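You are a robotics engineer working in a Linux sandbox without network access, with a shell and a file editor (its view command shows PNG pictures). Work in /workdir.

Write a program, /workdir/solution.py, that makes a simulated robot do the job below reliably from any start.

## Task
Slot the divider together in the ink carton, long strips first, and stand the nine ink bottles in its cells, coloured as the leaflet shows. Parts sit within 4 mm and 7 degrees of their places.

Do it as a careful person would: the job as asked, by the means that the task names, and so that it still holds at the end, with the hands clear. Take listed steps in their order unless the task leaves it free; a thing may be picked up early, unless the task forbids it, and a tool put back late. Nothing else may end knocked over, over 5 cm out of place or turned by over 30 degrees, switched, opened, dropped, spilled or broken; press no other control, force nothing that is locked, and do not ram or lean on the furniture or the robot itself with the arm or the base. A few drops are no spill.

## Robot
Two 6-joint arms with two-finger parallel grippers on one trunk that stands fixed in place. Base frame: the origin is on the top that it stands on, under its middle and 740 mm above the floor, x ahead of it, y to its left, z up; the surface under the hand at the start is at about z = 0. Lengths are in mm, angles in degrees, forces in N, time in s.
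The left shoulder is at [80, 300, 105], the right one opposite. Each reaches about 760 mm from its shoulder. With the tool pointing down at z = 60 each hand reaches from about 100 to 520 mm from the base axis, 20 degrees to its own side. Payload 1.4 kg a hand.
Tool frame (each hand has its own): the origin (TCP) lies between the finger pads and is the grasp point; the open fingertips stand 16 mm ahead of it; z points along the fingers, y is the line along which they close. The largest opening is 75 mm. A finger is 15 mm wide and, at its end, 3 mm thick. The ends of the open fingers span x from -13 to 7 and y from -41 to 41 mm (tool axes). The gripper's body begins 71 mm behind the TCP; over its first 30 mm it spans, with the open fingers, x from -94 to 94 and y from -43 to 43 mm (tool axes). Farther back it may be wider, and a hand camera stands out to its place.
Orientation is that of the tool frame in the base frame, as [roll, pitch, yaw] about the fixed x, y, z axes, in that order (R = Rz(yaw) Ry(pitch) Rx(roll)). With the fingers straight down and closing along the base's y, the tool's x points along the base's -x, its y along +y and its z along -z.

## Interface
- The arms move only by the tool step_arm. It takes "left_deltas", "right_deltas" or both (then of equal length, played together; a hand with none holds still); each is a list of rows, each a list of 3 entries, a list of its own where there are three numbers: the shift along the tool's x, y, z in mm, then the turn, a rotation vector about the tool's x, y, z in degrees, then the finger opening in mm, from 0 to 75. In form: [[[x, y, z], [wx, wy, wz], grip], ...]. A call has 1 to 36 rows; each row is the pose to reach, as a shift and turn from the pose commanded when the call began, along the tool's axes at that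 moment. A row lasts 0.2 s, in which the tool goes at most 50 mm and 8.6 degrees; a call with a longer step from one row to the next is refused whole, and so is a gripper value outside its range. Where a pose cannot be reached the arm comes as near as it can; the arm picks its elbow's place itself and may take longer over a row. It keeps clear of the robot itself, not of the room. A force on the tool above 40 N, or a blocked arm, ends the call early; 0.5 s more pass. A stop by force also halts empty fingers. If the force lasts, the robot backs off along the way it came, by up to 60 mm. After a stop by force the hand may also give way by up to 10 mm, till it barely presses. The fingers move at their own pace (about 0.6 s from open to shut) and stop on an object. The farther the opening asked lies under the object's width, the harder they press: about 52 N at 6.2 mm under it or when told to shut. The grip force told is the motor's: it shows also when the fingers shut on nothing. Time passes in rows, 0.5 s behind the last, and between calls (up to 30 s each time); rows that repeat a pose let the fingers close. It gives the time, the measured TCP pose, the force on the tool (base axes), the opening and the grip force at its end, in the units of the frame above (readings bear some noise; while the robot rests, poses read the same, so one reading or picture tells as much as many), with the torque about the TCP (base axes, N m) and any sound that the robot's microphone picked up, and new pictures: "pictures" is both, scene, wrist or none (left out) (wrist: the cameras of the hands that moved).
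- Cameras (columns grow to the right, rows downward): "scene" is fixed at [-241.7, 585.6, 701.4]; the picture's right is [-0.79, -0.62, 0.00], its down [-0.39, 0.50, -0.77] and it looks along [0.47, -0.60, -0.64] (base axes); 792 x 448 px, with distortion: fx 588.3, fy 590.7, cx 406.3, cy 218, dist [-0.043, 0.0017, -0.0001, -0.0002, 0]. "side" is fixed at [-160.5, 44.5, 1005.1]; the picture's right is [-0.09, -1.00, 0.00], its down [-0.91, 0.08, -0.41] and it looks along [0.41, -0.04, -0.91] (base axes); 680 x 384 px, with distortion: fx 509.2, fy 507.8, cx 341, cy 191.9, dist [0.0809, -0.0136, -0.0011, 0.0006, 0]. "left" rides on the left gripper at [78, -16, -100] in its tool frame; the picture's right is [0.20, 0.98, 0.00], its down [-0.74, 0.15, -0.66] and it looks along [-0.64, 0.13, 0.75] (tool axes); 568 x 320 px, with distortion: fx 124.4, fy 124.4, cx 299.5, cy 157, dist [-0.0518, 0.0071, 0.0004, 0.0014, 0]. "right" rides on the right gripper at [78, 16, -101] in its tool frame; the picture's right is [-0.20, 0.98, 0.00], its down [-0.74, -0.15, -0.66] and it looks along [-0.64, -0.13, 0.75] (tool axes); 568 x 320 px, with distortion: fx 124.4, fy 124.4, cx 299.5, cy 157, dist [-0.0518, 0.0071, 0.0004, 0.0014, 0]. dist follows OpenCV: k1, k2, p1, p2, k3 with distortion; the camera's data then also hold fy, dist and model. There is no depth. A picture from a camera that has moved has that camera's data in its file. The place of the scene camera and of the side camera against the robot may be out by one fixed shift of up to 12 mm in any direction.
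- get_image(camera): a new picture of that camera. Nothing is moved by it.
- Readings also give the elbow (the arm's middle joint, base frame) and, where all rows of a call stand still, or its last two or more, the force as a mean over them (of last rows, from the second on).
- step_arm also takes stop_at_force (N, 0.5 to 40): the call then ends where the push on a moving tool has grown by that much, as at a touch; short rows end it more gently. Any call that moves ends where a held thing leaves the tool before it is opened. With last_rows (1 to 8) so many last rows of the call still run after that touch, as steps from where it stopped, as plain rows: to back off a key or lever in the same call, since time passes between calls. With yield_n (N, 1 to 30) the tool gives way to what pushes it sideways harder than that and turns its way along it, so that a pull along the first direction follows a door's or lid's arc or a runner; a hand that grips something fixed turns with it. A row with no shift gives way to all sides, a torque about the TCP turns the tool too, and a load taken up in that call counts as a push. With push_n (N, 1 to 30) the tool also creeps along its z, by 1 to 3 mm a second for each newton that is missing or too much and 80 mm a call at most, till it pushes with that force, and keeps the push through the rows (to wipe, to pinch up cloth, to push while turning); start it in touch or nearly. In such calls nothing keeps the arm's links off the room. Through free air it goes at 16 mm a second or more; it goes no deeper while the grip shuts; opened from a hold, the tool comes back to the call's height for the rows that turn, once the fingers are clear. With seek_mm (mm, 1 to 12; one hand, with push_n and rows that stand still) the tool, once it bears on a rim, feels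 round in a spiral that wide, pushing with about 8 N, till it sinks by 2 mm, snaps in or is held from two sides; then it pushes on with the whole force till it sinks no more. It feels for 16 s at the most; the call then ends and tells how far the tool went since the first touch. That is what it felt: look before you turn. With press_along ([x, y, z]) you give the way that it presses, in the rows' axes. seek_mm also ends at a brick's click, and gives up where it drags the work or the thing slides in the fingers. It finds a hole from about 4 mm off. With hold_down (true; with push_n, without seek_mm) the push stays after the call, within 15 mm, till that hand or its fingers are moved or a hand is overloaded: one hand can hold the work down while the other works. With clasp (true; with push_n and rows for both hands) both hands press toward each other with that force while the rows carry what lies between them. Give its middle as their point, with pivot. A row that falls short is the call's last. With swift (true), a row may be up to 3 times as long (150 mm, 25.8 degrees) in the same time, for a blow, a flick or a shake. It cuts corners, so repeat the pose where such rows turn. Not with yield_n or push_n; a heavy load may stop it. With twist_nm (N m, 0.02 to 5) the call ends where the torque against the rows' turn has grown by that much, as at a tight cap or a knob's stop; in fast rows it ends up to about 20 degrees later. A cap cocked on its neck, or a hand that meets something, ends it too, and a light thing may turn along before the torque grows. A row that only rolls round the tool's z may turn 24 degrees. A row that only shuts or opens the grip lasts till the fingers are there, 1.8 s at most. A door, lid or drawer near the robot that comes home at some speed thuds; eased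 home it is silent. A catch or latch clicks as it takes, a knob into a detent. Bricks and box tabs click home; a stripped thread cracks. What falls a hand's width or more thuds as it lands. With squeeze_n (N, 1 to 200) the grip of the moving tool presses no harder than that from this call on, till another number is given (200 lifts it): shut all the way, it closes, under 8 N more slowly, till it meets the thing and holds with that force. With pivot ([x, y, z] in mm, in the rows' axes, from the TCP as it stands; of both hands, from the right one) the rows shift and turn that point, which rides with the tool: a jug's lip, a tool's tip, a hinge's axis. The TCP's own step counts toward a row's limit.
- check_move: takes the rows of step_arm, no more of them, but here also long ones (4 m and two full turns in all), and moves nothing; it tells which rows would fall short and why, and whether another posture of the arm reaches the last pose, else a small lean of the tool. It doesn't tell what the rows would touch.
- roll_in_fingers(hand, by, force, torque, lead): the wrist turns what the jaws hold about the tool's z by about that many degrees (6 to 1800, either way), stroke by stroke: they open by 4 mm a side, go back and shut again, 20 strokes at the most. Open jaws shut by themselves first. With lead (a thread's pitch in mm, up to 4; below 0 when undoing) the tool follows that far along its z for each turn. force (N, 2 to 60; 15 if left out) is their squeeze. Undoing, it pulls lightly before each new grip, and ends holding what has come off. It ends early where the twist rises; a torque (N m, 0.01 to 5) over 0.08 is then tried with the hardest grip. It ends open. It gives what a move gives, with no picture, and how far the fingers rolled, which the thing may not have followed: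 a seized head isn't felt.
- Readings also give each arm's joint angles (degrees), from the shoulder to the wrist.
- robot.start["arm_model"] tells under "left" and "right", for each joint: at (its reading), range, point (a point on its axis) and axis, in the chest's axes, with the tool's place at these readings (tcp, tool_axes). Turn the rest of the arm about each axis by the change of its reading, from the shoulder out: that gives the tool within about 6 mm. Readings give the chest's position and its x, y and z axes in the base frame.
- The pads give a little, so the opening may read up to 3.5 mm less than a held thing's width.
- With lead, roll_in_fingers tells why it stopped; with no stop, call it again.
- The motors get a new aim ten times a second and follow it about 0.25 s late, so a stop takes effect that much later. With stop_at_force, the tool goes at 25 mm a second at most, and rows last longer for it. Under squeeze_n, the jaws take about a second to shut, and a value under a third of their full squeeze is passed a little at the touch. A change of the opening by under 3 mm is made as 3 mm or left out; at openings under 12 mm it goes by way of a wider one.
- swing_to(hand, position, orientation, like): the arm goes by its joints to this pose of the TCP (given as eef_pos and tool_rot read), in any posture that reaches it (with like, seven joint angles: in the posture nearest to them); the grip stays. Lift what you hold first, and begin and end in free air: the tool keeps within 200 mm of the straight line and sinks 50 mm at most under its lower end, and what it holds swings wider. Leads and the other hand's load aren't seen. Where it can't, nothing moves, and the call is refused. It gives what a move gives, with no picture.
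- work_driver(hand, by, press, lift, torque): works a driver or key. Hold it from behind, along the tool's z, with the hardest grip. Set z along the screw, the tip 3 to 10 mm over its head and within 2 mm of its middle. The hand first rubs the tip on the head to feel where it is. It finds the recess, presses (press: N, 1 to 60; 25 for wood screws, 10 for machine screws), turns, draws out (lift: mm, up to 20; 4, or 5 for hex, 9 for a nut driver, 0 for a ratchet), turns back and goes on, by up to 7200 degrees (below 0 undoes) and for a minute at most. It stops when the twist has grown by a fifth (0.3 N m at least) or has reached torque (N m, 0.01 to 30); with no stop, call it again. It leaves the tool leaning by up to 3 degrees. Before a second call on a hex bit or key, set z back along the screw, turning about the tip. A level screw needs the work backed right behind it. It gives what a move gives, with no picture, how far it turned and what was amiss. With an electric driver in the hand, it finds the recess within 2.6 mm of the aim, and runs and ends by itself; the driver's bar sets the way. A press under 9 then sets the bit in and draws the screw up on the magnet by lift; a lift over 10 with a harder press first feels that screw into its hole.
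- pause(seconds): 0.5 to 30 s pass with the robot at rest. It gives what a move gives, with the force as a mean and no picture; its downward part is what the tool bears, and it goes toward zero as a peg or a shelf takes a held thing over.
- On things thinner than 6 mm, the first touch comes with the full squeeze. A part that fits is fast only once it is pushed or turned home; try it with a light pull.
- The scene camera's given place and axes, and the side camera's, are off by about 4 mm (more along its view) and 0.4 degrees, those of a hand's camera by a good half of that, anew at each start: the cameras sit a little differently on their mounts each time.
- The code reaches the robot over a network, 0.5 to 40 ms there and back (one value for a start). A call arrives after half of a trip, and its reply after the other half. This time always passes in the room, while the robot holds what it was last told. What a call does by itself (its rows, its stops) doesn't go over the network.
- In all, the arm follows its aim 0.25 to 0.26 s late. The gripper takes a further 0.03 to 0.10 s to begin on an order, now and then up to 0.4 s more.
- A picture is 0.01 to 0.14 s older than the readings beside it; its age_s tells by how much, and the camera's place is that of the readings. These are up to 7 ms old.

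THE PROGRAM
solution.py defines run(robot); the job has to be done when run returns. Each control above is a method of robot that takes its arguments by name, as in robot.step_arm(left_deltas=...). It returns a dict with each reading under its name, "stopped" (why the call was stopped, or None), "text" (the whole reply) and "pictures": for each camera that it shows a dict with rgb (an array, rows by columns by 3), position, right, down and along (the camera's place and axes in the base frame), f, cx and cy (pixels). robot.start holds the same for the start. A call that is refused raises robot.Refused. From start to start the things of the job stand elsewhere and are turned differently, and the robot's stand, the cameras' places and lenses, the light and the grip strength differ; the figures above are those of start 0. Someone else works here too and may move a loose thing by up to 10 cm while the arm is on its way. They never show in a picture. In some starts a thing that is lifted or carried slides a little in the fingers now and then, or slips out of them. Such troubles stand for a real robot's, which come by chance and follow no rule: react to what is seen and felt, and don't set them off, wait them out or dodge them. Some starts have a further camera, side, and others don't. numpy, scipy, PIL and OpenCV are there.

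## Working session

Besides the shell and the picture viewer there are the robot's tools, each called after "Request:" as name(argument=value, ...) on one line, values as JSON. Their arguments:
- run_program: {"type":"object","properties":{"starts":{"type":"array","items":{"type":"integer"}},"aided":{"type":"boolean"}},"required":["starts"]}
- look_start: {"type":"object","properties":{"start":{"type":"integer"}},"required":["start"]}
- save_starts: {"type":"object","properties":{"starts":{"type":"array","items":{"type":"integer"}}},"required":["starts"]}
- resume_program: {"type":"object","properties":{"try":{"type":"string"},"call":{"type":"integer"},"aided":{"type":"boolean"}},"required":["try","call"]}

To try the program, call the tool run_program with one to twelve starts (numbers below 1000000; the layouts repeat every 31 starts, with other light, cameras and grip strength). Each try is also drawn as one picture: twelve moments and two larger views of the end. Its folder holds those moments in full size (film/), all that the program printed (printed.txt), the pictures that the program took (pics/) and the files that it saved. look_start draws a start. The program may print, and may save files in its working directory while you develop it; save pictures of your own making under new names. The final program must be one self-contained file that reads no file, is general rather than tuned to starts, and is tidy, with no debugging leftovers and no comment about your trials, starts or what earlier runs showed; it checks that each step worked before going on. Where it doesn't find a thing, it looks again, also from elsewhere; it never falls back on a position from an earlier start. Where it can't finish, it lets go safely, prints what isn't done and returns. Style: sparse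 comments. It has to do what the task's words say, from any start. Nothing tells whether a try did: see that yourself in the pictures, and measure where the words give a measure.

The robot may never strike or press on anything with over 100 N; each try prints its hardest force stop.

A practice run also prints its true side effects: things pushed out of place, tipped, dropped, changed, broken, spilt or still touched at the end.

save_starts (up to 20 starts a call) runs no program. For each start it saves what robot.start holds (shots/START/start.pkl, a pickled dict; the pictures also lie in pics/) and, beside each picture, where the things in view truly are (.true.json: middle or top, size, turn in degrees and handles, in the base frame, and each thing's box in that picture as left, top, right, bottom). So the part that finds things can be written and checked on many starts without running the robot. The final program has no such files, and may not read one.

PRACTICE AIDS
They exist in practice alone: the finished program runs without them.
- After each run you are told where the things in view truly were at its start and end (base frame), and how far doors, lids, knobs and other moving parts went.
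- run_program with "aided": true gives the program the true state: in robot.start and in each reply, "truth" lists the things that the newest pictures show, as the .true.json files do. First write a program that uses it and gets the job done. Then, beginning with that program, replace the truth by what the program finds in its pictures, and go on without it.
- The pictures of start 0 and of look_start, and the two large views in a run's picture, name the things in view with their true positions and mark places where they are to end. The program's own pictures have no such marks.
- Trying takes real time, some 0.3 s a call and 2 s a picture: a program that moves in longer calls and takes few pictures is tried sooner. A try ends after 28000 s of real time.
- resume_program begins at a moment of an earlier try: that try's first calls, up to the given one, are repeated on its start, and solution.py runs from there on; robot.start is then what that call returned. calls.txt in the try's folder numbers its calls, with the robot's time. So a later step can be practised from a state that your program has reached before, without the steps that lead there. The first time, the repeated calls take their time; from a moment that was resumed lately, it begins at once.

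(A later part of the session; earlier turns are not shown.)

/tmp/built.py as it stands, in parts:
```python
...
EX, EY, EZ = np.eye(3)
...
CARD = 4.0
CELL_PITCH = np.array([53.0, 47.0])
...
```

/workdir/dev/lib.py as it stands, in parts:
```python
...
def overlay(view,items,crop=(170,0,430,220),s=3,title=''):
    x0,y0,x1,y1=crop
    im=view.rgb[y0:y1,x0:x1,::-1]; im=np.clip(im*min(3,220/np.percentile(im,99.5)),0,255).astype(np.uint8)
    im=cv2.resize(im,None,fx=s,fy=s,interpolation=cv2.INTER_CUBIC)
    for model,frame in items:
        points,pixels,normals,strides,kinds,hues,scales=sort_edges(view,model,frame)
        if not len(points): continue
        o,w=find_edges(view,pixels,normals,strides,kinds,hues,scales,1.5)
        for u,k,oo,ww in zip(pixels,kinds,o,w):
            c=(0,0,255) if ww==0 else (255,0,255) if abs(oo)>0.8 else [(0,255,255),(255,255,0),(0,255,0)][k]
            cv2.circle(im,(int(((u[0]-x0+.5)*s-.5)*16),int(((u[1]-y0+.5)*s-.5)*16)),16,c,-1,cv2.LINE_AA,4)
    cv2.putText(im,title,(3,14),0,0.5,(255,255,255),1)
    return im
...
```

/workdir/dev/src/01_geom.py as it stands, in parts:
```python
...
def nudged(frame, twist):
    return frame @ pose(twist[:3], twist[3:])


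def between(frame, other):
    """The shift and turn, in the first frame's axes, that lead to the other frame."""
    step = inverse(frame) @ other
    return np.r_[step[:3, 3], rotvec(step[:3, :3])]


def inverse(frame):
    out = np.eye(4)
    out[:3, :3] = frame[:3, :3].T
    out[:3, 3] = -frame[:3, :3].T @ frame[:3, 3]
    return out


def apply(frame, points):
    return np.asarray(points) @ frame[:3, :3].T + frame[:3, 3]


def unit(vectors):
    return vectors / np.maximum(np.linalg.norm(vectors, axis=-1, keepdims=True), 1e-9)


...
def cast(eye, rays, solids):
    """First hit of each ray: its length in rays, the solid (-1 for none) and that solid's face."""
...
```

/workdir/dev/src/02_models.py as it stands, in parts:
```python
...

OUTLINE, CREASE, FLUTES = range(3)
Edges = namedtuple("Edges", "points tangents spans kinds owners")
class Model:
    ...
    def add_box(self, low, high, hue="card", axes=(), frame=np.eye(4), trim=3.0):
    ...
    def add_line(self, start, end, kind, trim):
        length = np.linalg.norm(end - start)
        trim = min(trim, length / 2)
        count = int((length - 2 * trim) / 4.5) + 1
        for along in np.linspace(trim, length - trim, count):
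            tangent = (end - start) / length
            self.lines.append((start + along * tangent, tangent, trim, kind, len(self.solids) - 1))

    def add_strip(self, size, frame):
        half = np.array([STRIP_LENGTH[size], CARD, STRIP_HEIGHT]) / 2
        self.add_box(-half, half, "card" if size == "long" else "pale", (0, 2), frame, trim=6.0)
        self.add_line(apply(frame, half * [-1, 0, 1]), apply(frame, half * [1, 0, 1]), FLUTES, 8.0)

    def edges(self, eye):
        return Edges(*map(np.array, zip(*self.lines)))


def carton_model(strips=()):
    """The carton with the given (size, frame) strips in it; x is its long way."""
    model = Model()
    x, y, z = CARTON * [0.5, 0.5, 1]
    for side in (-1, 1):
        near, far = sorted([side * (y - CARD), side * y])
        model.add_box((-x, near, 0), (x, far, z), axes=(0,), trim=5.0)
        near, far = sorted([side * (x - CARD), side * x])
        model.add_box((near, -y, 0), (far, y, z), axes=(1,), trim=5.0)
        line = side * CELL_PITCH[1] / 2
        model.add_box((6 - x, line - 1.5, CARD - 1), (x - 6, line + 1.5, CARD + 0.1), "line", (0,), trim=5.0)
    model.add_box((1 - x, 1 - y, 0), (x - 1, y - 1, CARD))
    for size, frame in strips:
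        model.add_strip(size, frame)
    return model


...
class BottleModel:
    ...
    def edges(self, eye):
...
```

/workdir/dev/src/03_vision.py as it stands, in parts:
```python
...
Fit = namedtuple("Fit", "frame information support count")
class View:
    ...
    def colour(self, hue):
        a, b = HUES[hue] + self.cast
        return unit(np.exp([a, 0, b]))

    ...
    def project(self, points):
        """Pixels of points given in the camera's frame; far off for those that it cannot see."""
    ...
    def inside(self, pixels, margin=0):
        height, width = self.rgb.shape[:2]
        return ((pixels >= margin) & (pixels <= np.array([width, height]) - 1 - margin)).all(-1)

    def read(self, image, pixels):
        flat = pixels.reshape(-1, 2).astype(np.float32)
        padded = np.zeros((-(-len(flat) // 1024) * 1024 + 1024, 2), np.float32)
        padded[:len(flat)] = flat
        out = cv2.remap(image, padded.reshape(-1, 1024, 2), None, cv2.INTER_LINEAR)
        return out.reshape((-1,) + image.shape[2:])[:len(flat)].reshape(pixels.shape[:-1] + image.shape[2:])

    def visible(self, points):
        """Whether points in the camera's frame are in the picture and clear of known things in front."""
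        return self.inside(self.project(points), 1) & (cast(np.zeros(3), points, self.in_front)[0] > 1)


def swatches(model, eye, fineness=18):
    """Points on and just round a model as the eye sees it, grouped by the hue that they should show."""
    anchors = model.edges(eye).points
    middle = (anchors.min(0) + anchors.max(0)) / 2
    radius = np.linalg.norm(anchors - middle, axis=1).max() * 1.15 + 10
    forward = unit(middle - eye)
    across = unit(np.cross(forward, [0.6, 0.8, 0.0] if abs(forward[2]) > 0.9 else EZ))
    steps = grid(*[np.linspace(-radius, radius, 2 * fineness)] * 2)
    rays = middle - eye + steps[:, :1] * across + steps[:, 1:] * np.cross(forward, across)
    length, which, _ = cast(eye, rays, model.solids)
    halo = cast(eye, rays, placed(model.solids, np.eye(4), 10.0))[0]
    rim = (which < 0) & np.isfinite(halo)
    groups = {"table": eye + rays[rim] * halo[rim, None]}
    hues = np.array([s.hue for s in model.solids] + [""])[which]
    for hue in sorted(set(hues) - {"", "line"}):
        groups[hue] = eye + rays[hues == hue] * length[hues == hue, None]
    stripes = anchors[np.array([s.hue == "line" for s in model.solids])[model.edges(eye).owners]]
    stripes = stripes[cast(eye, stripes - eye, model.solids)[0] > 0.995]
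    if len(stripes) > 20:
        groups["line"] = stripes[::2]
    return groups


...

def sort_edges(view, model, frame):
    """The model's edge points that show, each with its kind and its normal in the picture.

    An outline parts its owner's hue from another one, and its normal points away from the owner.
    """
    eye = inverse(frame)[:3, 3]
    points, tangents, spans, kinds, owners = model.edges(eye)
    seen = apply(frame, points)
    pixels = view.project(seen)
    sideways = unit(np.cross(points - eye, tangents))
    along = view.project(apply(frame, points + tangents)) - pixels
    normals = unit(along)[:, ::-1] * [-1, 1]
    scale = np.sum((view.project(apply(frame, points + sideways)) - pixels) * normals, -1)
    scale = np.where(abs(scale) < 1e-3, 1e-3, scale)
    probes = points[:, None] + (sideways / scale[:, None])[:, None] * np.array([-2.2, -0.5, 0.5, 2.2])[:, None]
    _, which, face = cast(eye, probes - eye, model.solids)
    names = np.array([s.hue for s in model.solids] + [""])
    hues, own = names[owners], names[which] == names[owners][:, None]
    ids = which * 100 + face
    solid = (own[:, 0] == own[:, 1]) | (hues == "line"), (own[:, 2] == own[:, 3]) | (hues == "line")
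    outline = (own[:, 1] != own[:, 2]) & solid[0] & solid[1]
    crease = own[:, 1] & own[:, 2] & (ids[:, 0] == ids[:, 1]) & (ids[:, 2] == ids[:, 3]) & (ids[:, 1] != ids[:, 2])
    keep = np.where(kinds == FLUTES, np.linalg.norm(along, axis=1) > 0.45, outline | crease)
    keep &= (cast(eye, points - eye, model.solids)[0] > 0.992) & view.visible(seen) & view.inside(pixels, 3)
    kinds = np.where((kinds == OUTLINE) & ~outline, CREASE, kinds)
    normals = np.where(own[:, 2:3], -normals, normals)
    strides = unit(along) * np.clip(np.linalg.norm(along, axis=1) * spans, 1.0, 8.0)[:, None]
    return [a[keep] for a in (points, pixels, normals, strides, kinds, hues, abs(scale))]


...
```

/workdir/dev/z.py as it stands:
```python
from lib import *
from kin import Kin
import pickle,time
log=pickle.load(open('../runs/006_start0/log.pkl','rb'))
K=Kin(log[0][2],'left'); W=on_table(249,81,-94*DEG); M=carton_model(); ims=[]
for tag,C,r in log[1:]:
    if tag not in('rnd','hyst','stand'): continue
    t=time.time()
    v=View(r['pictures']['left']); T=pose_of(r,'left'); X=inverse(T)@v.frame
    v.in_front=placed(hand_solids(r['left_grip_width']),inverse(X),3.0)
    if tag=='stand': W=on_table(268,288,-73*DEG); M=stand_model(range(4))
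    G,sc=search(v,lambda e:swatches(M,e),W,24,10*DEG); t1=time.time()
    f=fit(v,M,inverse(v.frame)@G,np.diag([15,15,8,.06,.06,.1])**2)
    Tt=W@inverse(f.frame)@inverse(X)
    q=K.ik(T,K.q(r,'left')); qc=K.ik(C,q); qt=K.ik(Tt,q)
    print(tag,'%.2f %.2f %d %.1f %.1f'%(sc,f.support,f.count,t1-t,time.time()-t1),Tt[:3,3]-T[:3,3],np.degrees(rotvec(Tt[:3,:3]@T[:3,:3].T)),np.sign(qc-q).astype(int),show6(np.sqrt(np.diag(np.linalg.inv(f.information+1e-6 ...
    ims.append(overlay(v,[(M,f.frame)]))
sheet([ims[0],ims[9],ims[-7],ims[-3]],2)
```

```bash
cd /workdir/dev; cat vis0.py kin.py exp.py common.py show.py; cat ../solution.py
```

```text
import numpy as np, cv2
from scipy.ndimage import map_coordinates
from scipy.optimize import least_squares
from kin import *
def camT(p):
    T=np.eye(4); T[:3,:3]=Rot.from_matrix(np.array([p['right'],p['down'],p['along']]).T).as_matrix(); T[:3,3]=p['position']; return T
def proj(p,X):
    x=X[...,0]/X[...,2]; y=X[...,1]/X[...,2]; k1,k2,p1,p2,k3=p['dist']; r=x*x+y*y; g=1+r*(k1+r*(k2+r*k3))
    return np.stack([p['f']*(x*g+2*p1*x*y+p2*(r+2*x*x))+p['cx'],p['fy']*(y*g+p1*(r+2*y*y)+2*p2*x*y)+p['cy']],-1)
def tf(T,X): return X@T[:3,:3].T+T[:3,3]
def plane(x,y,yaw,z=0):
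    T=np.eye(4); T[:3,:3]=rotv([0,0,np.radians(yaw)]); T[:3,3]=x,y,z; return T
def dT(v):
    T=np.eye(4); T[:3,:3]=rotv(v[3:6]); T[:3,3]=v[:3]; return T
def samp(img,uv):
    return np.stack([map_coordinates(img[...,c],[uv[...,1],uv[...,0]],order=1,mode='nearest') for c in range(img.shape[2])],-1)
def carton_edges(g,cam):
    a,b,H=81.5,72.5,50; w,yl,zf=g
    E=[]
    for ax,sg in [(0,1),(0,-1),(1,1),(1,-1)]:
        h=(a,b)[ax]; l=(b,a)[ax]; t=np.linspace(-l+7,l-7,22)
        def line(off,z):
            P=np.zeros((len(t),3)); P[:,ax]=sg*off; P[:,1-ax]=t; P[:,2]=z; return P
        d=np.zeros(3); d[1-ax]=1
        out=cam[ax]*sg-h
        if out<-3: E.append(('sil',line(h,H),d))
        elif out>8: E.append(('sil',line(h,0),d))
        E.append(('in',line(h-w,H),d))
    for sg in (1,-1):
        t=np.linspace(-65,65,30); E.append(('blue',np.c_[t,0*t+sg*yl,0*t+zf],np.array([1.,0,0])))
    return E
def measure(p,img,Tco,E,rad):
    out=[]; s=np.arange(-rad-2,rad+2.01,0.25)
    for kind,P,d in E:
        uv=proj(p,tf(Tco,P)); t=proj(p,tf(Tco,P+d))-uv; t/=np.linalg.norm(t,axis=1)[:,None]; n=np.c_[-t[:,1],t[:,0]]
        pr=sum(samp(img,uv[:,None]+k*t[:,None]+s[None,:,None]*n[:,None]) for k in (-1.5,-.5,.5,1.5))/4
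        if kind=='blue': 
            f=pr[...,2]-pr[...,0]; sc=np.zeros_like(f); sc[:,8:-8]=f[:,8:-8]-(f[:,:-16]+f[:,16:])/2; th=6
        else:
            f=pr[...,0]-pr[...,1] if kind=='sil' else pr.mean(-1)
            sc=np.zeros_like(f); sc[:,3:-3]=abs(f[:,6:]-f[:,:-6]); th=4
        sc[:,abs(s)>rad]=0
        i=sc.argmax(1); k=np.arange(len(i)); m=sc[k,i]; l=sc[k,np.maximum(i-2,0)]; r=sc[k,np.minimum(i+2,len(s)-1)]
        o=s[i]+0.5*(l-r)/np.minimum(l+r-2*m,-1e-6)*0.5
        ok=(m>th)&(abs(s[i])<rad-0.4)&(uv[:,1]>3)&(samp(p['mask'][...,None],uv)[:,0]<0.1)
        out.append((uv+o[:,None]*n,n,ok))
    return out
def fit(p,Tco,g,rads=(12,8,4,2,1.5,1.5)):
    img=cv2.GaussianBlur(p['rgb'].astype(np.float32),(0,0),0.6)
    c=p['rgb'].astype(np.float32); c=cv2.GaussianBlur(c,(0,0),1.5)
    m=((c.max(2)-c.min(2))<0.25*c.max(2)+3)&(c.max(2)<55); m[:125]=0
    p['mask']=cv2.dilate(m.astype(np.float32),np.ones((7,7)))
    for rad in rads:
        E=carton_edges(g,np.linalg.inv(Tco)[:3,3])
        if rad>3: E=[e for e in E if e[0]!='in']
        M=measure(p,img,Tco,E,rad)
        def res(v):
            T=Tco@dT(v)
            return np.concatenate([((proj(p,tf(T,e[1]))-m[0])*m[1]).sum(1)[m[2]] for e,m in zip(E,M)]+[v[:3]/30,v[3:]/0.2])
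        r=least_squares(res,np.zeros(6),loss='cauchy',f_scale=max(0.3,rad/6),x_scale=[1,1,1,.01,.01,.01]); Tco=Tco@dT(r.x)
    return Tco,E,M,r.fun
import numpy as np
from scipy.spatial.transform import Rotation as Rot
def rotv(v):
    return Rot.from_rotvec(v).as_matrix()
def pose_of(r,h):
    T=np.eye(4); T[:3,:3]=Rot.from_euler('xyz',r[h+'_tool_rot'],degrees=True).as_matrix(); T[:3,3]=r[h+'_eef_pos']; return T
class Kin:
    def __init__(s,start,h):
        m=start['arm_model'][h]; k=[i for i in range(7) if np.linalg.norm(m['axis'][i])>0.5]
        s.k=k
        s.at=np.radians(np.array(m['at'])[k]); s.lim=np.radians(np.array(m['range'])[k])
        c=np.array([0,0,105.0])
        s.p=np.array(m['point'])[k]+c; s.a=np.array(m['axis'])[k]; s.a/=np.linalg.norm(s.a,axis=1)[:,None]
        s.T0=np.eye(4); s.T0[:3,:3]=Rot.from_matrix(np.array(m['tool_axes']).T).as_matrix(); s.T0[:3,3]=np.array(m['tcp'])+c
    def fk(s,q,jac=False):
        R=np.eye(3); t=np.zeros(3); A=[];P=[]
        for i in range(6):
            A.append(R@s.a[i]); P.append(R@s.p[i]+t)
            Ri=rotv(s.a[i]*(q[i]-s.at[i]))
            t=t+R@(s.p[i]-Ri@s.p[i]); R=R@Ri
        T=np.eye(4); T[:3,:3]=R@s.T0[:3,:3]; T[:3,3]=R@s.T0[:3,3]+t
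        if not jac: return T
        A=np.array(A);P=np.array(P)
        return T,np.vstack([np.cross(A,T[:3,3]-P).T,A.T]),A,P
    def ik(s,T,q):
        q=np.array(q,float)
        for _ in range(30):
            F,J,_,_=s.fk(q,True)
            e=np.r_[T[:3,3]-F[:3,3],Rot.from_matrix(T[:3,:3]@F[:3,:3].T).as_rotvec()]
            d=np.linalg.solve(J,e); d*=min(1,0.4/max(abs(d).max(),1e-9)); q+=d
            if abs(d).max()<1e-6: break
        return q
    def q(s,r,h): return np.radians(np.array(r[h+'_joint angles'])[s.k])
import numpy as np, pickle
from kin import *
def mk(p,rpy):
    T=np.eye(4); T[:3,:3]=Rot.from_euler('xyz',rpy,degrees=True).as_matrix(); T[:3,3]=p; return T
def aim(p,az,tilt,roll=0):
    T=np.eye(4); T[:3,:3]=rotv([0,0,np.radians(az)])@rotv([0,-np.radians(tilt),0])@np.diag([-1.,1,-1])@rotv([0,0,np.radians(roll)]); T[:3,3]=p; return T
LOG=[]
class A:
    def __init__(s,robot,h):
        s.r=robot; s.h=h; s.K=Kin(robot.start,h); s.g=75; s.last=robot.start
    def swing(s,T):
        r=s.r.swing_to(hand=s.h,position=T[:3,3].tolist(),orientation=Rot.from_matrix(T[:3,:3]).as_euler('xyz',degrees=True).tolist()); s.C=T; s.last=r; return r
    @property
    def T(s): return pose_of(s.last,s.h)
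    @property
    def q(s): return s.K.ik(s.T,s.K.q(s.last,s.h))
    def rows(s,Ts,tag='',**k):
        I=np.linalg.inv(s.C); rows=[[(I@T)[:3,3].tolist(),Rot.from_matrix((I@T)[:3,:3]).as_rotvec(degrees=True).tolist(),s.g] for T in Ts]
        r=s.r.step_arm(**{s.h+'_deltas':rows},**k); s.C=Ts[-1]; s.last=r; LOG.append((tag,s.h,s.C,r))
        if r['stopped']: print(tag,r['stopped'])
        return r
    def go(s,T,tag='',hold=0,step=35,**k):
        D=np.linalg.inv(s.C)@T; v=Rot.from_matrix(D[:3,:3]).as_rotvec()
        n=int(max(np.linalg.norm(D[:3,3])/step,np.degrees(np.linalg.norm(v))/7))+1; Ts=[]
        for i in range(1,n+1):
            E=np.eye(4); E[:3,:3]=rotv(v*i/n); E[:3,3]=D[:3,3]*i/n; Ts.append(s.C@E)
        return s.rows(Ts+[Ts[-1]]*hold,tag,**k)
def err(T,G): return np.r_[T[:3,3]-G[:3,3],Rot.from_matrix(T[:3,:3]@G[:3,:3].T).as_rotvec(degrees=True)]
import pickle, json, numpy as np, glob, os, cv2
def load(s):
    d=pickle.load(open(f'/workdir/shots/{s}/start.pkl','rb'))
    th={}
    for f in glob.glob(f'/workdir/shots/{s}/pics/*.true.json'):
        for t in json.load(open(f))['things']:
            th[(t['name'],tuple(t['centre']))]=t
    return d,[th[k] for k in sorted(th)]
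import cv2,sys,numpy as np
# show.py scale ncols files...
sc=float(sys.argv[1]); n=int(sys.argv[2]); ims=[]
for f in sys.argv[3:]:
    crop=None
    if ':' in f:
        f,c=f.split(':'); crop=[int(a) for a in c.split(',')]
    im=cv2.imread(f)
    if crop: im=im[crop[1]:crop[3],crop[0]:crop[2]]
    g=min(3,230/np.percentile(im,99.5))
    im=np.clip(im*g,0,255).astype(np.uint8)
    im=cv2.resize(im,None,fx=sc,fy=sc,interpolation=cv2.INTER_CUBIC if sc>=1 else cv2.INTER_AREA)
    cv2.putText(im,f.split('/')[-1][:-4],(3,14),0,0.45,(0,255,255),1)
    ims.append(im)
H=max(i.shape[0] for i in ims);W=max(i.shape[1] for i in ims)
ims=[np.pad(i,((0,H-i.shape[0]),(0,W-i.shape[1]),(0,0))) for i in ims]
while len(ims)%n: ims.append(ims[0]*0)
cv2.imwrite('/tmp/m.png',np.vstack([np.hstack(ims[i:i+n]) for i in range(0,len(ims),n)]))
import sys; sys.path.insert(0,'/workdir/dev')
from exp import *
np.set_printoptions(suppress=True,linewidth=200,precision=2)
def run(robot):
    L=A(robot,'left'); R=A(robot,'right'); K=L.K
    def pic(*cs):
        for c in cs: LOG.append(('pic',c,(L.T,R.T),robot.get_image(camera=c)))
    L.swing(aim([330,130,135],-33,0))
    R.swing(aim([60+390*np.cos(1.0),-300+390*np.sin(1.0),250],57,90))
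    for az,g in [(-33,75),(-33,4),(57,4),(57,75)]:
        L.g=g; L.go(aim([330,130,135],az,0),hold=4); pic('right')
    L.g=28; L.go(aim([247,281,120],-73,0),hold=4); pic('left')
    L.go(aim([247,281,80],-73,0),hold=2); pic('left')
    L.go(aim([247,281,50],-73,0),hold=2,step=10); pic('left')
    L.g=0; r=L.go(L.C,hold=5,squeeze_n=15); print(r['text']); pic('left')
    L.go(aim([247,281,140],-73,0),hold=2,step=10); pic('left')
    L.go(aim([300,110,140],-33,0),hold=2); pic('left','right')
    L.go(aim([270,60,160],-33,0),hold=2); pic('left','right')
    print(LOG[-1][3]['truth'])
    pickle.dump(LOG,open('log.pkl','wb'))
```

```bash
cd /workdir/dev; ls ../runs ../runs/008_start0/pics ../runs/006_start0/pics; python3 show.py 1.5 1 ../start0/pics/000_scene.png ../start0/pics/000_side.png
```

```text
../runs:
003_start9
004_start0
006_start0
007_start0
008_start0

../runs/006_start0/pics:
000_left.json
000_left.png
000_right.json
000_right.png
000_scene.json
000_scene.png
000_side.json
000_side.png
139_left.json
139_left.png
140_left.json
140_left.png
141_left.json
141_left.png
143_left.json
143_left.png
144_left.json
144_left.png
145_left.json
145_left.png
147_left.json
147_left.png
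148_left.json
148_left.png
149_left.json
149_left.png
151_left.json
151_left.png
152_left.json
152_left.png
153_left.json
153_left.png
154_left.json
154_left.png
156_left.json
156_left.png
157_left.json
157_left.png
158_left.json
158_left.png
160_left.json
160_left.png
161_left.json
161_left.png
163_left.json
163_left.png
164_left.json
164_left.png
166_left.json
166_left.png
167_left.json
167_left.png
168_left.json
168_left.png
169_left.json
169_left.png
171_left.json
171_left.png
172_left.json
172_left.png
173_left.json
173_left.png
175_left.json
175_left.png
176_left.json
176_left.png
177_left.json
177_left.png
180_left.json
180_left.png
182_left.json
182_left.png
184_left.json
184_left.png
186_left.json
186_left.png
187_left.json
187_left.png
189_left.json
189_left.png
190_left.json
190_left.png
191_left.json
191_left.png
192_left.json
192_left.png
193_left.json
193_left.png
194_left.json
194_left.png
195_left.json
195_left.png
197_left.json
197_left.png

../runs/008_start0/pics:
000_left.json
000_left.png
000_right.json
000_right.png
000_scene.json
000_scene.png
000_side.json
000_side.png
004_right.json
004_right.png
007_right.json
007_right.png
009_right.json
009_right.png
012_right.json
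012_right.png
015_left.json
015_left.png
017_left.json
017_left.png
019_left.json
019_left.png
022_left.json
022_left.png
024_left.json
024_left.png
027_left.json
027_left.png
028_right.json
028_right.png
030_left.json
030_left.png
031_right.json
031_right.png
```

View /tmp/m.png

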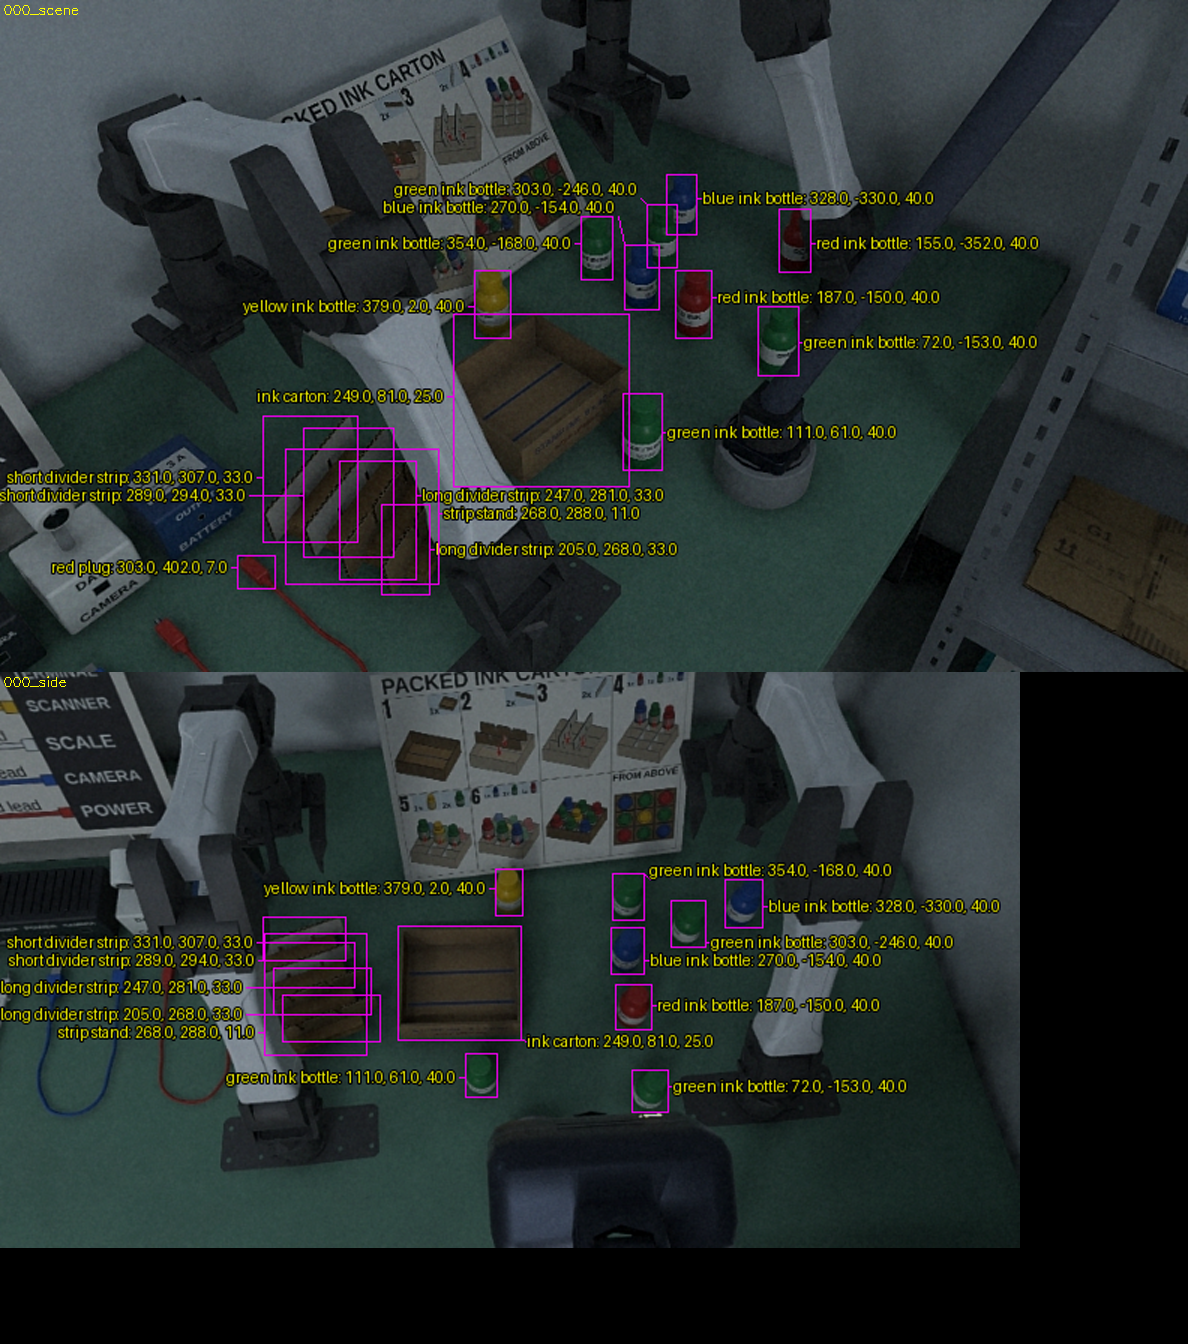

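```bash
cd /workdir/dev; P=../runs/008_start0/pics; python3 show.py 3 2 $P/015_left.png:170,0,430,220 $P/019_left.png:170,0,430,220 $P/027_left.png:170,0,430,220 $P/030_left.png:170,0,430,220
```

```text
(no output)
```

View /tmp/m.png

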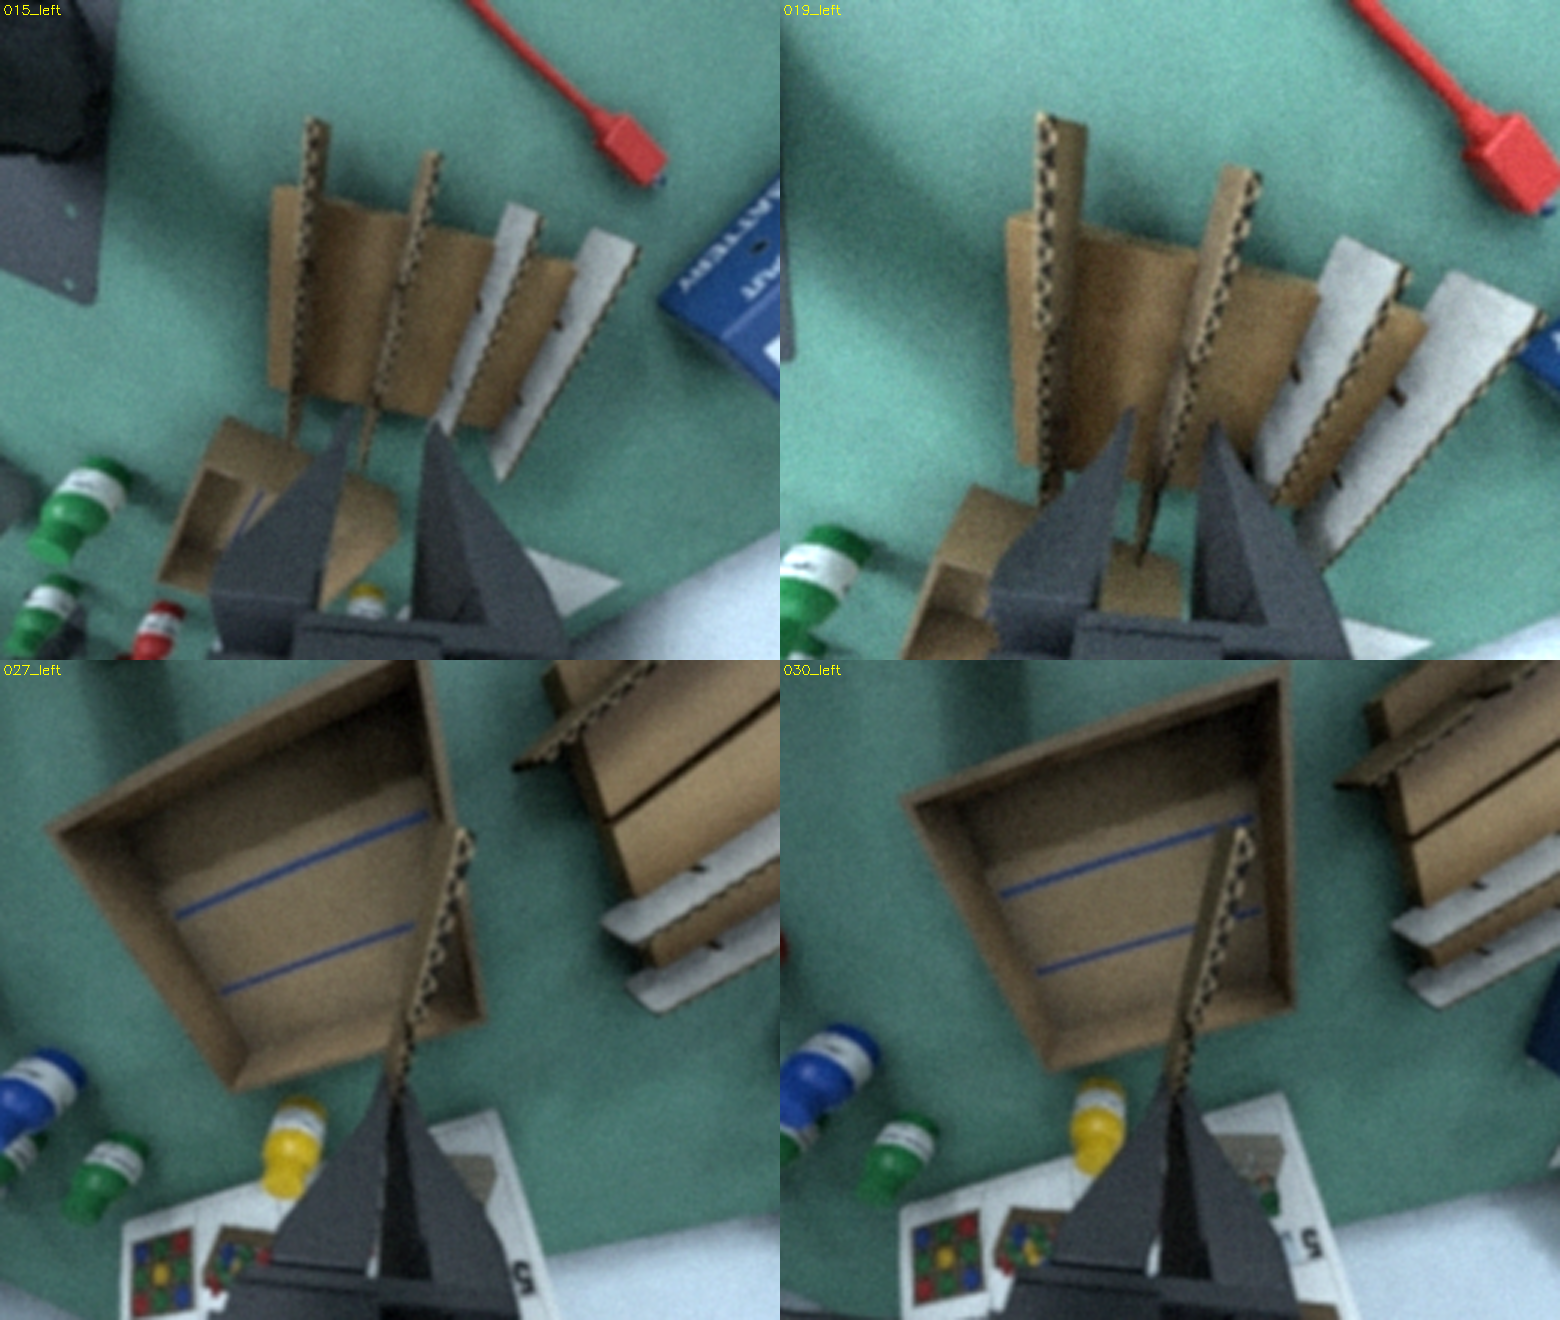

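```bash
cd /workdir/dev; python3 - <<'E'
import re
s=open('src/02_models.py').read()
s=s.replace("OUTLINE, CREASE, FLUTES = range(3)","OUTLINE, CREASE, FLUTES, STRIPE = range(4)")
s=s.replace('''        self.add_box(-half, half, "card" if size == "long" else "pale", (0, 2), frame, trim=6.0)
''','''        if size == "long":
            self.add_box(-half, half, "card", (0, 2), frame, trim=6.0)
        else:
            self.add_box(-half, half - 0.2 * EZ, "pale", (0, 2), frame, trim=6.0)
            self.add_box(half * [-1, -1, 1] - 0.2 * EZ, half, "card", (), frame)
''')
s=s.replace('''        line = side * CELL_PITCH[1] / 2
        model.add_box((6 - x, line - 1.5, CARD - 1), (x - 6, line + 1.5, CARD + 0.1), "line", (0,), trim=5.0)
    model.add_box((1 - x, 1 - y, 0), (x - 1, y - 1, CARD))
''','''    model.add_box((1 - x, 1 - y, 0), (x - 1, y - 1, CARD))
    for line in CELL_PITCH[1] * np.array([-0.5, 0.5]):
        model.add_line(np.array([8 - x, line, CARD]), np.array([x - 8, line, CARD]), STRIPE, 5.0)
''')
open('src/02_models.py','w').write(s)
s=open('src/03_vision.py').read()
a=s.index('def sort_edges'); 
s=s[:a]+'''Marks = namedtuple("Marks", "points pixels normals strides kinds hues scales")


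def sort_edges(view, model, frame):
    """The model's edge points that show, each with its kind and its normal in the picture.

    An outline parts its owner's hue from another one, and its normal points away from the owner.
    """
    eye = inverse(frame)[:3, 3]
    points, tangents, spans, kinds, owners = model.edges(eye)
    seen = apply(frame, points)
    pixels = view.project(seen)
    sideways = unit(np.cross(points - eye, tangents))
    along = view.project(apply(frame, points + tangents)) - pixels
    normals = unit(along)[:, ::-1] * [-1, 1]
    scale = np.sum((view.project(apply(frame, points + sideways)) - pixels) * normals, -1)
    scale = np.where(abs(scale) < 1e-3, 1e-3, scale)
    probes = points[:, None] + (sideways / scale[:, None])[:, None] * np.array([-2.2, -0.5, 0.5, 2.2])[:, None]
    _, which, face = cast(eye, probes - eye, model.solids)
    names = np.array([s.hue for s in model.solids] + [""])
    hues, own = names[owners], names[which] == names[owners][:, None]
    ids = which * 100 + face
    outline = (own[:, 1] != own[:, 2]) & (own[:, 0] == own[:, 1]) & (own[:, 2] == own[:, 3])
    crease = own.all(1) & (ids[:, 0] == ids[:, 1]) & (ids[:, 2] == ids[:, 3]) & (ids[:, 1] != ids[:, 2])
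    keep = np.select([kinds == FLUTES, kinds == STRIPE],
                     [np.linalg.norm(along, axis=1) > 0.45, (which == owners[:, None]).all(1)], outline | crease)
    keep &= (cast(eye, points - eye, model.solids)[0] > 0.992) & view.visible(seen) & view.inside(pixels, 3)
    kinds = np.where((kinds == OUTLINE) & ~outline, CREASE, kinds)
    normals = np.where(own[:, 2:3], -normals, normals)
    strides = unit(along) * np.clip(np.linalg.norm(along, axis=1) * spans, 1.0, 8.0)[:, None]
    return Marks(*[a[keep] for a in (points, pixels, normals, strides, kinds, hues, abs(scale))])


def find_edges(view, marks, reach):
    """How far along its normal each edge truly lies, in pixels, and the weight of that finding."""
    steps = np.arange(-reach - 5, reach + 5.01, 0.5)
    ramp = np.linspace(-1, 1, 9)
    places = (marks.pixels[:, None, None] + steps[:, None, None] * marks.normals[:, None, None]
              + ramp[:, None] * marks.strides[:, None, None])
    patch = view.read(view.rgb, places) / np.exp(view.level)
    response = np.zeros((len(places), len(steps)))

    def smoothed(values, sigma, shift=0.0):
        kernel = np.exp(-0.5 * ((steps[:, None] + shift - steps) / sigma) ** 2)
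        return np.einsum("ts,ns...->nt...", kernel / kernel.sum(1, keepdims=True), values)

    slope = np.gradient(smoothed(patch.mean(2), 0.6), 0.5, axis=1)
    for hue in set(marks.hues):
        rows = np.flatnonzero((marks.hues == hue) & (marks.kinds <= CREASE))
        if not len(rows):
            continue
        match = view.read(view.match(hue), places[rows]).mean(2)
        inner, outer = smoothed(match, 0.7, -2.0), smoothed(match, 0.7, 2.0)
        shade = slope[rows] @ view.colour(hue)
        tint = np.linalg.norm(slope[rows] - shade[..., None] * view.colour(hue), axis=-1)
        outline = np.hypot(tint, shade * (0.6 if hue == "pale" else 0.2)) / 0.08 * np.clip((inner - outer) * 2.5, 0, 1)
        crease = abs(shade) / 0.15 * np.clip(np.minimum(inner, outer) * 2, 0, 1) * (reach <= 1.5)
        response[rows] = np.where(marks.kinds[rows, None] == OUTLINE, outline, crease)
    rows = marks.kinds == STRIPE
    blue = patch[rows].mean(2) @ [-1, 0, 1]
    response[rows] = (smoothed(blue, 0.7) - np.maximum(smoothed(blue, 0.7, -3), smoothed(blue, 0.7, 3)) * (reach > 3)
                      - smoothed(blue, 3.0) * (reach <= 3)) / 0.2
    for row in np.flatnonzero(marks.kinds == FLUTES):
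        light = patch[row].mean(-1)
        ripple = (light - light.mean(1, keepdims=True) - np.outer(light @ ramp / (ramp @ ramp), ramp)).std(1)
        energy = smoothed(ripple[None], max(marks.scales[row] * 1.3, 1.0))[0]
        response[row] = (energy - np.percentile(energy, 25)) / 0.08
    window = np.exp(-0.5 * (steps / (1.5 * reach)) ** 2) * (abs(steps) <= reach)
    peak, rows = (response * window).argmax(1).clip(1, len(steps) - 2), np.arange(len(places))
    left, top, right = (response[rows, peak + k] for k in (-1, 0, 1))
    offsets = steps[peak] + 0.25 * np.clip((left - right) / np.minimum(left + right - 2 * top, -1e-6), -2, 2)
    found = (top > 0.22) & (abs(offsets) < reach)
    return offsets, np.clip(top, 0, 1) ** 2 * found * np.array([1.0, 0.5, 0.5, 1.5])[marks.kinds]


def fit(view, model, guess, spread, start=None, reaches=(7, 5, 3, 2, 1.5, 1.5)):
    """Refines a thing's frame, as the camera has it, by the edges in the picture.

    spread is the covariance of the guess, in the thing's axes.
    """
    prior, frame = np.linalg.inv(spread), guess if start is None else start
    information, support, count = np.zeros((6, 6)), 0.0, 0
    probe = np.diag([0.1] * 3 + [0.001] * 3)
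    for reach in reaches:
        marks = sort_edges(view, model, frame)
        if len(marks.points) < 8:
            return Fit(frame, np.zeros((6, 6)), 0.0, 0)
        offsets, weights = find_edges(view, marks, reach)
        slopes = np.stack([np.sum((view.project(apply(nudged(frame, d), marks.points)) - marks.pixels)
                                  * marks.normals, -1) / d.sum() for d in probe], -1)
        step, away = np.zeros(6), between(guess, frame)
        for tolerance in np.array([3, 2, 1.5, 1, 1, 1]) * max(reach / 4, 0.5):
            trust = weights / (1 + ((offsets - slopes @ step) / tolerance) ** 2) ** 2 / max(reach / 3, 0.5) ** 2
            information = slopes.T @ (slopes * trust[:, None])
            step = np.linalg.solve(information + prior, slopes.T @ (trust * offsets) - prior @ away)
        frame = nudged(frame, step)
        good, sure = (weights > 0) & (abs(offsets - slopes @ step) < 0.8), marks.kinds != CREASE
        support, count = good[sure].mean() if sure.any() else 0.0, int(good.sum())
    return Fit(frame, information, support, count)
'''
s=s.replace('''    for hue in sorted(set(hues) - {"", "line"}):''','''    for hue in sorted(set(hues) - {""}):''')
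s=s.replace('''    stripes = anchors[np.array([s.hue == "line" for s in model.solids])[model.edges(eye).owners]]''','''    stripes = anchors[model.edges(eye).kinds == STRIPE]''')
open('src/03_vision.py','w').write(s)
s=open('lib.py').read()
a=s.index("        points,pixels,normals"); b=s.index("            cv2.circle")
s=s[:a]+'''        mk=sort_edges(view,model,frame)
        if not len(mk.points): continue
        o,w=find_edges(view,mk,1.5)
        for u,k,oo,ww in zip(mk.pixels,mk.kinds,o,w):
            c=(0,0,255) if ww==0 else (255,0,255) if abs(oo)>0.8 else [(0,255,255),(255,255,0),(0,255,0),(255,255,255)][k]
'''+s[b:]
open('lib.py','w').write(s)
E
python3 z.py
```

```text
rnd 0.81 0.94 174 0.1 0.1 [2.12 3.72 0.47] [0.78 1.68 0.26] [ 1 -1  1 -1 -1  1] [0.2  0.12 0.23 0.26 0.4  0.14]
rnd 0.86 0.99 265 0.1 0.1 [-4.53  0.46 -0.46] [ 0.49 -0.4   0.13] [-1 -1  1 -1  1 -1] [0.14 0.08 0.17 0.1  0.36 0.09]
rnd 0.82 0.91 159 0.1 0.1 [1.28 3.95 2.27] [-0.04  2.07 -0.6 ] [-1 -1  1  1 -1  1] [0.19 0.15 0.29 0.31 0.44 0.15]
rnd 0.84 1.00 274 0.1 0.1 [-2.23  1.33 -1.32] [ 0.86 -0.77  0.72] [ 1  1 -1  1 -1 -1] [0.11 0.07 0.16 0.11 0.25 0.06]
rnd 0.83 0.88 193 0.1 0.1 [-0.38  4.87  1.06] [-1.04  0.87 -0.62] [-1 -1  1  1  1  1] [0.2  0.12 0.3  0.23 0.43 0.13]
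rnd 0.83 0.94 178 0.1 0.1 [0.74 2.5  1.35] [0.81 1.67 0.19] [-1  1 -1 -1  1  1] [0.2  0.15 0.3  0.3  0.4  0.14]
rnd 0.86 0.99 250 0.1 0.1 [-3.06  0.64  0.05] [ 0.59 -0.48  0.27] [ 1 -1  1 -1 -1 -1] [0.14 0.11 0.21 0.14 0.28 0.06]
rnd 0.81 0.91 223 0.1 0.1 [-2.56  1.1  -0.96] [ 0.4  -0.59  0.42] [ 1  1 -1  1  1  1] [0.2  0.11 0.23 0.15 0.44 0.13]
rnd 0.85 1.00 269 0.1 0.1 [-4.06  1.37  0.09] [ 0.35 -0.66  0.32] [-1 -1  1 -1 -1 -1] [0.11 0.09 0.2  0.23 0.12 0.06]
rnd 0.84 0.98 256 0.1 0.1 [-4.02  1.14 -1.47] [ 0.6  -0.53  0.39] [ 1 -1  1  1  1  1] [0.14 0.11 0.19 0.11 0.26 0.1 ]
rnd 0.83 1.00 268 0.1 0.1 [-4.11 -0.4  -2.05] [ 1.01 -1.12  0.33] [-1  1 -1  1 -1  1] [0.14 0.1  0.18 0.11 0.35 0.11]
rnd 0.84 1.00 240 0.1 0.1 [-3.21 -0.73 -0.83] [ 0.43 -0.93  0.33] [-1  1 -1 -1 -1 -1] [0.12 0.09 0.18 0.2  0.22 0.06]
rnd 0.86 0.99 248 0.1 0.1 [-2.57 -0.49 -1.04] [ 0.43 -0.98  0.21] [-1 -1 -1  1 -1  1] [0.11 0.08 0.17 0.15 0.27 0.06]
rnd 0.85 0.97 189 0.1 0.1 [0.28 1.68 2.83] [0.67 1.55 0.14] [-1 -1  1 -1  1  1] [0.19 0.14 0.36 0.23 0.39 0.09]
rnd 0.85 1.00 249 0.1 0.1 [-1.34  0.32 -0.81] [ 0.47 -0.07  0.64] [ 1  1 -1  1  1 -1] [0.15 0.08 0.2  0.13 0.32 0.07]
rnd 0.84 0.99 221 0.1 0.1 [ 0.3  -0.06  0.71] [1.89 1.23 0.02] [-1 -1  1 -1 -1  1] [0.19 0.1  0.29 0.24 0.28 0.08]
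rnd 0.84 1.00 238 0.1 0.1 [-3.93  1.78 -0.34] [ 0.07 -0.55  0.58] [ 1 -1  1 -1  1 -1] [0.11 0.1  0.21 0.21 0.15 0.07]
rnd 0.86 1.00 218 0.1 0.1 [ 0.51 -0.41  1.33] [1.42 0.91 0.14] [-1  1 -1  1 -1  1] [0.16 0.1  0.26 0.2  0.3  0.07]
rnd 0.85 1.00 277 0.1 0.1 [-3.08  2.82 -0.17] [ 0.39 -0.63  0.67] [ 1 -1  1 -1 -1 -1] [0.1  0.1  0.24 0.29 0.11 0.06]
rnd 0.88 0.99 258 0.1 0.1 [-3.25  0.98 -0.01] [ 0.36 -0.18 -0.08] [-1 -1  1  1  1  1] [0.12 0.08 0.15 0.09 0.26 0.08]
rnd 0.82 0.97 248 0.1 0.1 [-3.7   1.87 -0.72] [ 0.14 -0.66  0.56] [ 1  1 -1  1  1 -1] [0.18 0.12 0.23 0.12 0.24 0.09]
rnd 0.77 0.91 214 0.1 0.1 [-2.9   0.16 -0.69] [ 2.19 -0.46  0.43] [-1  1 -1  1 -1  1] [0.26 0.17 0.37 0.18 0.32 0.1 ]
rnd 0.82 0.98 175 0.1 0.1 [2.24 1.8  1.94] [1.26 2.5  0.26] [-1  1 -1 -1 -1 -1] [0.17 0.14 0.28 0.2  0.35 0.1 ]
rnd 0.81 0.91 227 0.1 0.1 [-2.42  0.78  0.31] [ 1.55 -0.08  0.64] [ 1 -1  1 -1  1  1] [0.22 0.15 0.32 0.18 0.3  0.09]
rnd 0.85 1.00 253 0.1 0.1 [-2.07  0.89 -0.94] [ 0.55 -0.91  0.68] [ 1  1 -1  1 -1 -1] [0.12 0.08 0.17 0.13 0.28 0.06]
rnd 0.84 1.00 237 0.1 0.1 [-4.31  1.54 -1.87] [ 0.45 -0.43  0.54] [ 1 -1  1 -1  1 -1] [0.13 0.12 0.26 0.25 0.23 0.07]
rnd 0.81 0.91 221 0.1 0.1 [-2.92  0.37 -0.57] [ 1.21 -0.53  0.37] [-1 -1  1 -1  1  1] [0.2  0.16 0.33 0.17 0.31 0.09]
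rnd 0.87 0.99 241 0.1 0.1 [-2.49 -0.7  -0.55] [ 0.6  -0.72  0.4 ] [-1  1 -1  1 -1 -1] [0.11 0.08 0.17 0.13 0.27 0.06]
rnd 0.82 1.00 206 0.1 0.1 [ 0.25 -0.24  0.81] [1.67 1.03 0.68] [ 1 -1  1  1  1  1] [0.21 0.15 0.33 0.21 0.27 0.08]
rnd 0.85 0.92 206 0.1 0.1 [-0.04  0.88  1.71] [1.41 0.8  0.36] [-1 -1  1 -1 -1 -1] [0.17 0.12 0.31 0.23 0.35 0.08]
hyst 0.84 1.00 234 0.1 0.1 [-1.31  1.17 -0.74] [0.38 0.17 0.23] [-1  1  1 -1 -1 -1] [0.13 0.07 0.16 0.12 0.35 0.08]
hyst 0.82 1.00 262 0.1 0.1 [-0.85  0.73 -1.26] [ 0.5  -0.31  0.44] [-1 -1 -1  1  1  1] [0.11 0.07 0.14 0.11 0.35 0.07]
hyst 0.83 0.99 239 0.1 0.1 [-3.1   1.21 -0.43] [ 0.42 -0.8   0.3 ] [-1  1  1 -1 -1 -1] [0.13 0.07 0.16 0.12 0.36 0.08]
hyst 0.82 0.99 229 0.1 0.1 [-1.76  0.87 -1.19] [ 0.57 -0.67  0.51] [-1 -1 -1  1  1  1] [0.11 0.07 0.14 0.11 0.36 0.07]
stand 0.85 0.68 244 0.1 0.2 [0.75 1.01 0.22] [-0.18 -0.2   0.84] [-1 -1  1  1 -1 -1] [0.17 0.12 0.22 0.18 0.34 0.08]
stand 0.83 0.72 286 0.1 0.2 [-2.9   0.61  1.85] [-0.39 -1.19  0.52] [-1  1 -1 -1 -1 -1] [0.15 0.08 0.17 0.13 0.27 0.05]
stand 0.75 0.77 211 0.1 0.1 [-1.32  0.29  2.01] [-0.11 -1.09  0.67] [-1  1 -1 -1 -1 -1] [0.13 0.11 0.2  0.16 0.27 0.05]
stand 0.80 0.66 229 0.1 0.2 [-0.12  1.68  0.92] [-0.28 -0.09  0.79] [ 1 -1  1 -1 -1  1] [0.16 0.11 0.19 0.15 0.32 0.08]
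stand 0.79 0.60 184 0.1 0.2 [0.16 1.33 0.84] [ 0.22 -0.04  0.87] [ 1 -1  1  1 -1  1] [0.22 0.17 0.27 0.17 0.44 0.19]
stand 0.76 0.48 131 0.1 0.1 [1.11 2.03 1.23] [-0.63 -0.06  0.53] [ 1 -1  1  1 -1  1] [0.35 0.27 0.36 0.21 0.53 0.27]
stand 0.82 0.72 223 0.1 0.2 [-4.85  0.56  0.88] [-0.36 -1.48  1.44] [ 1  1 -1 -1 -1 -1] [0.13 0.11 0.21 0.2  0.22 0.08]
stand 0.83 0.73 262 0.1 0.2 [-1.83  0.21  0.29] [-0.47 -0.53  0.3 ] [-1  1 -1 -1 -1  1] [0.11 0.11 0.18 0.16 0.21 0.07]
stand 0.84 0.72 279 0.1 0.2 [-1.97  1.21  1.58] [-0.19 -1.29  0.2 ] [-1 -1  1 -1 -1  1] [0.16 0.1  0.18 0.16 0.21 0.08]
```

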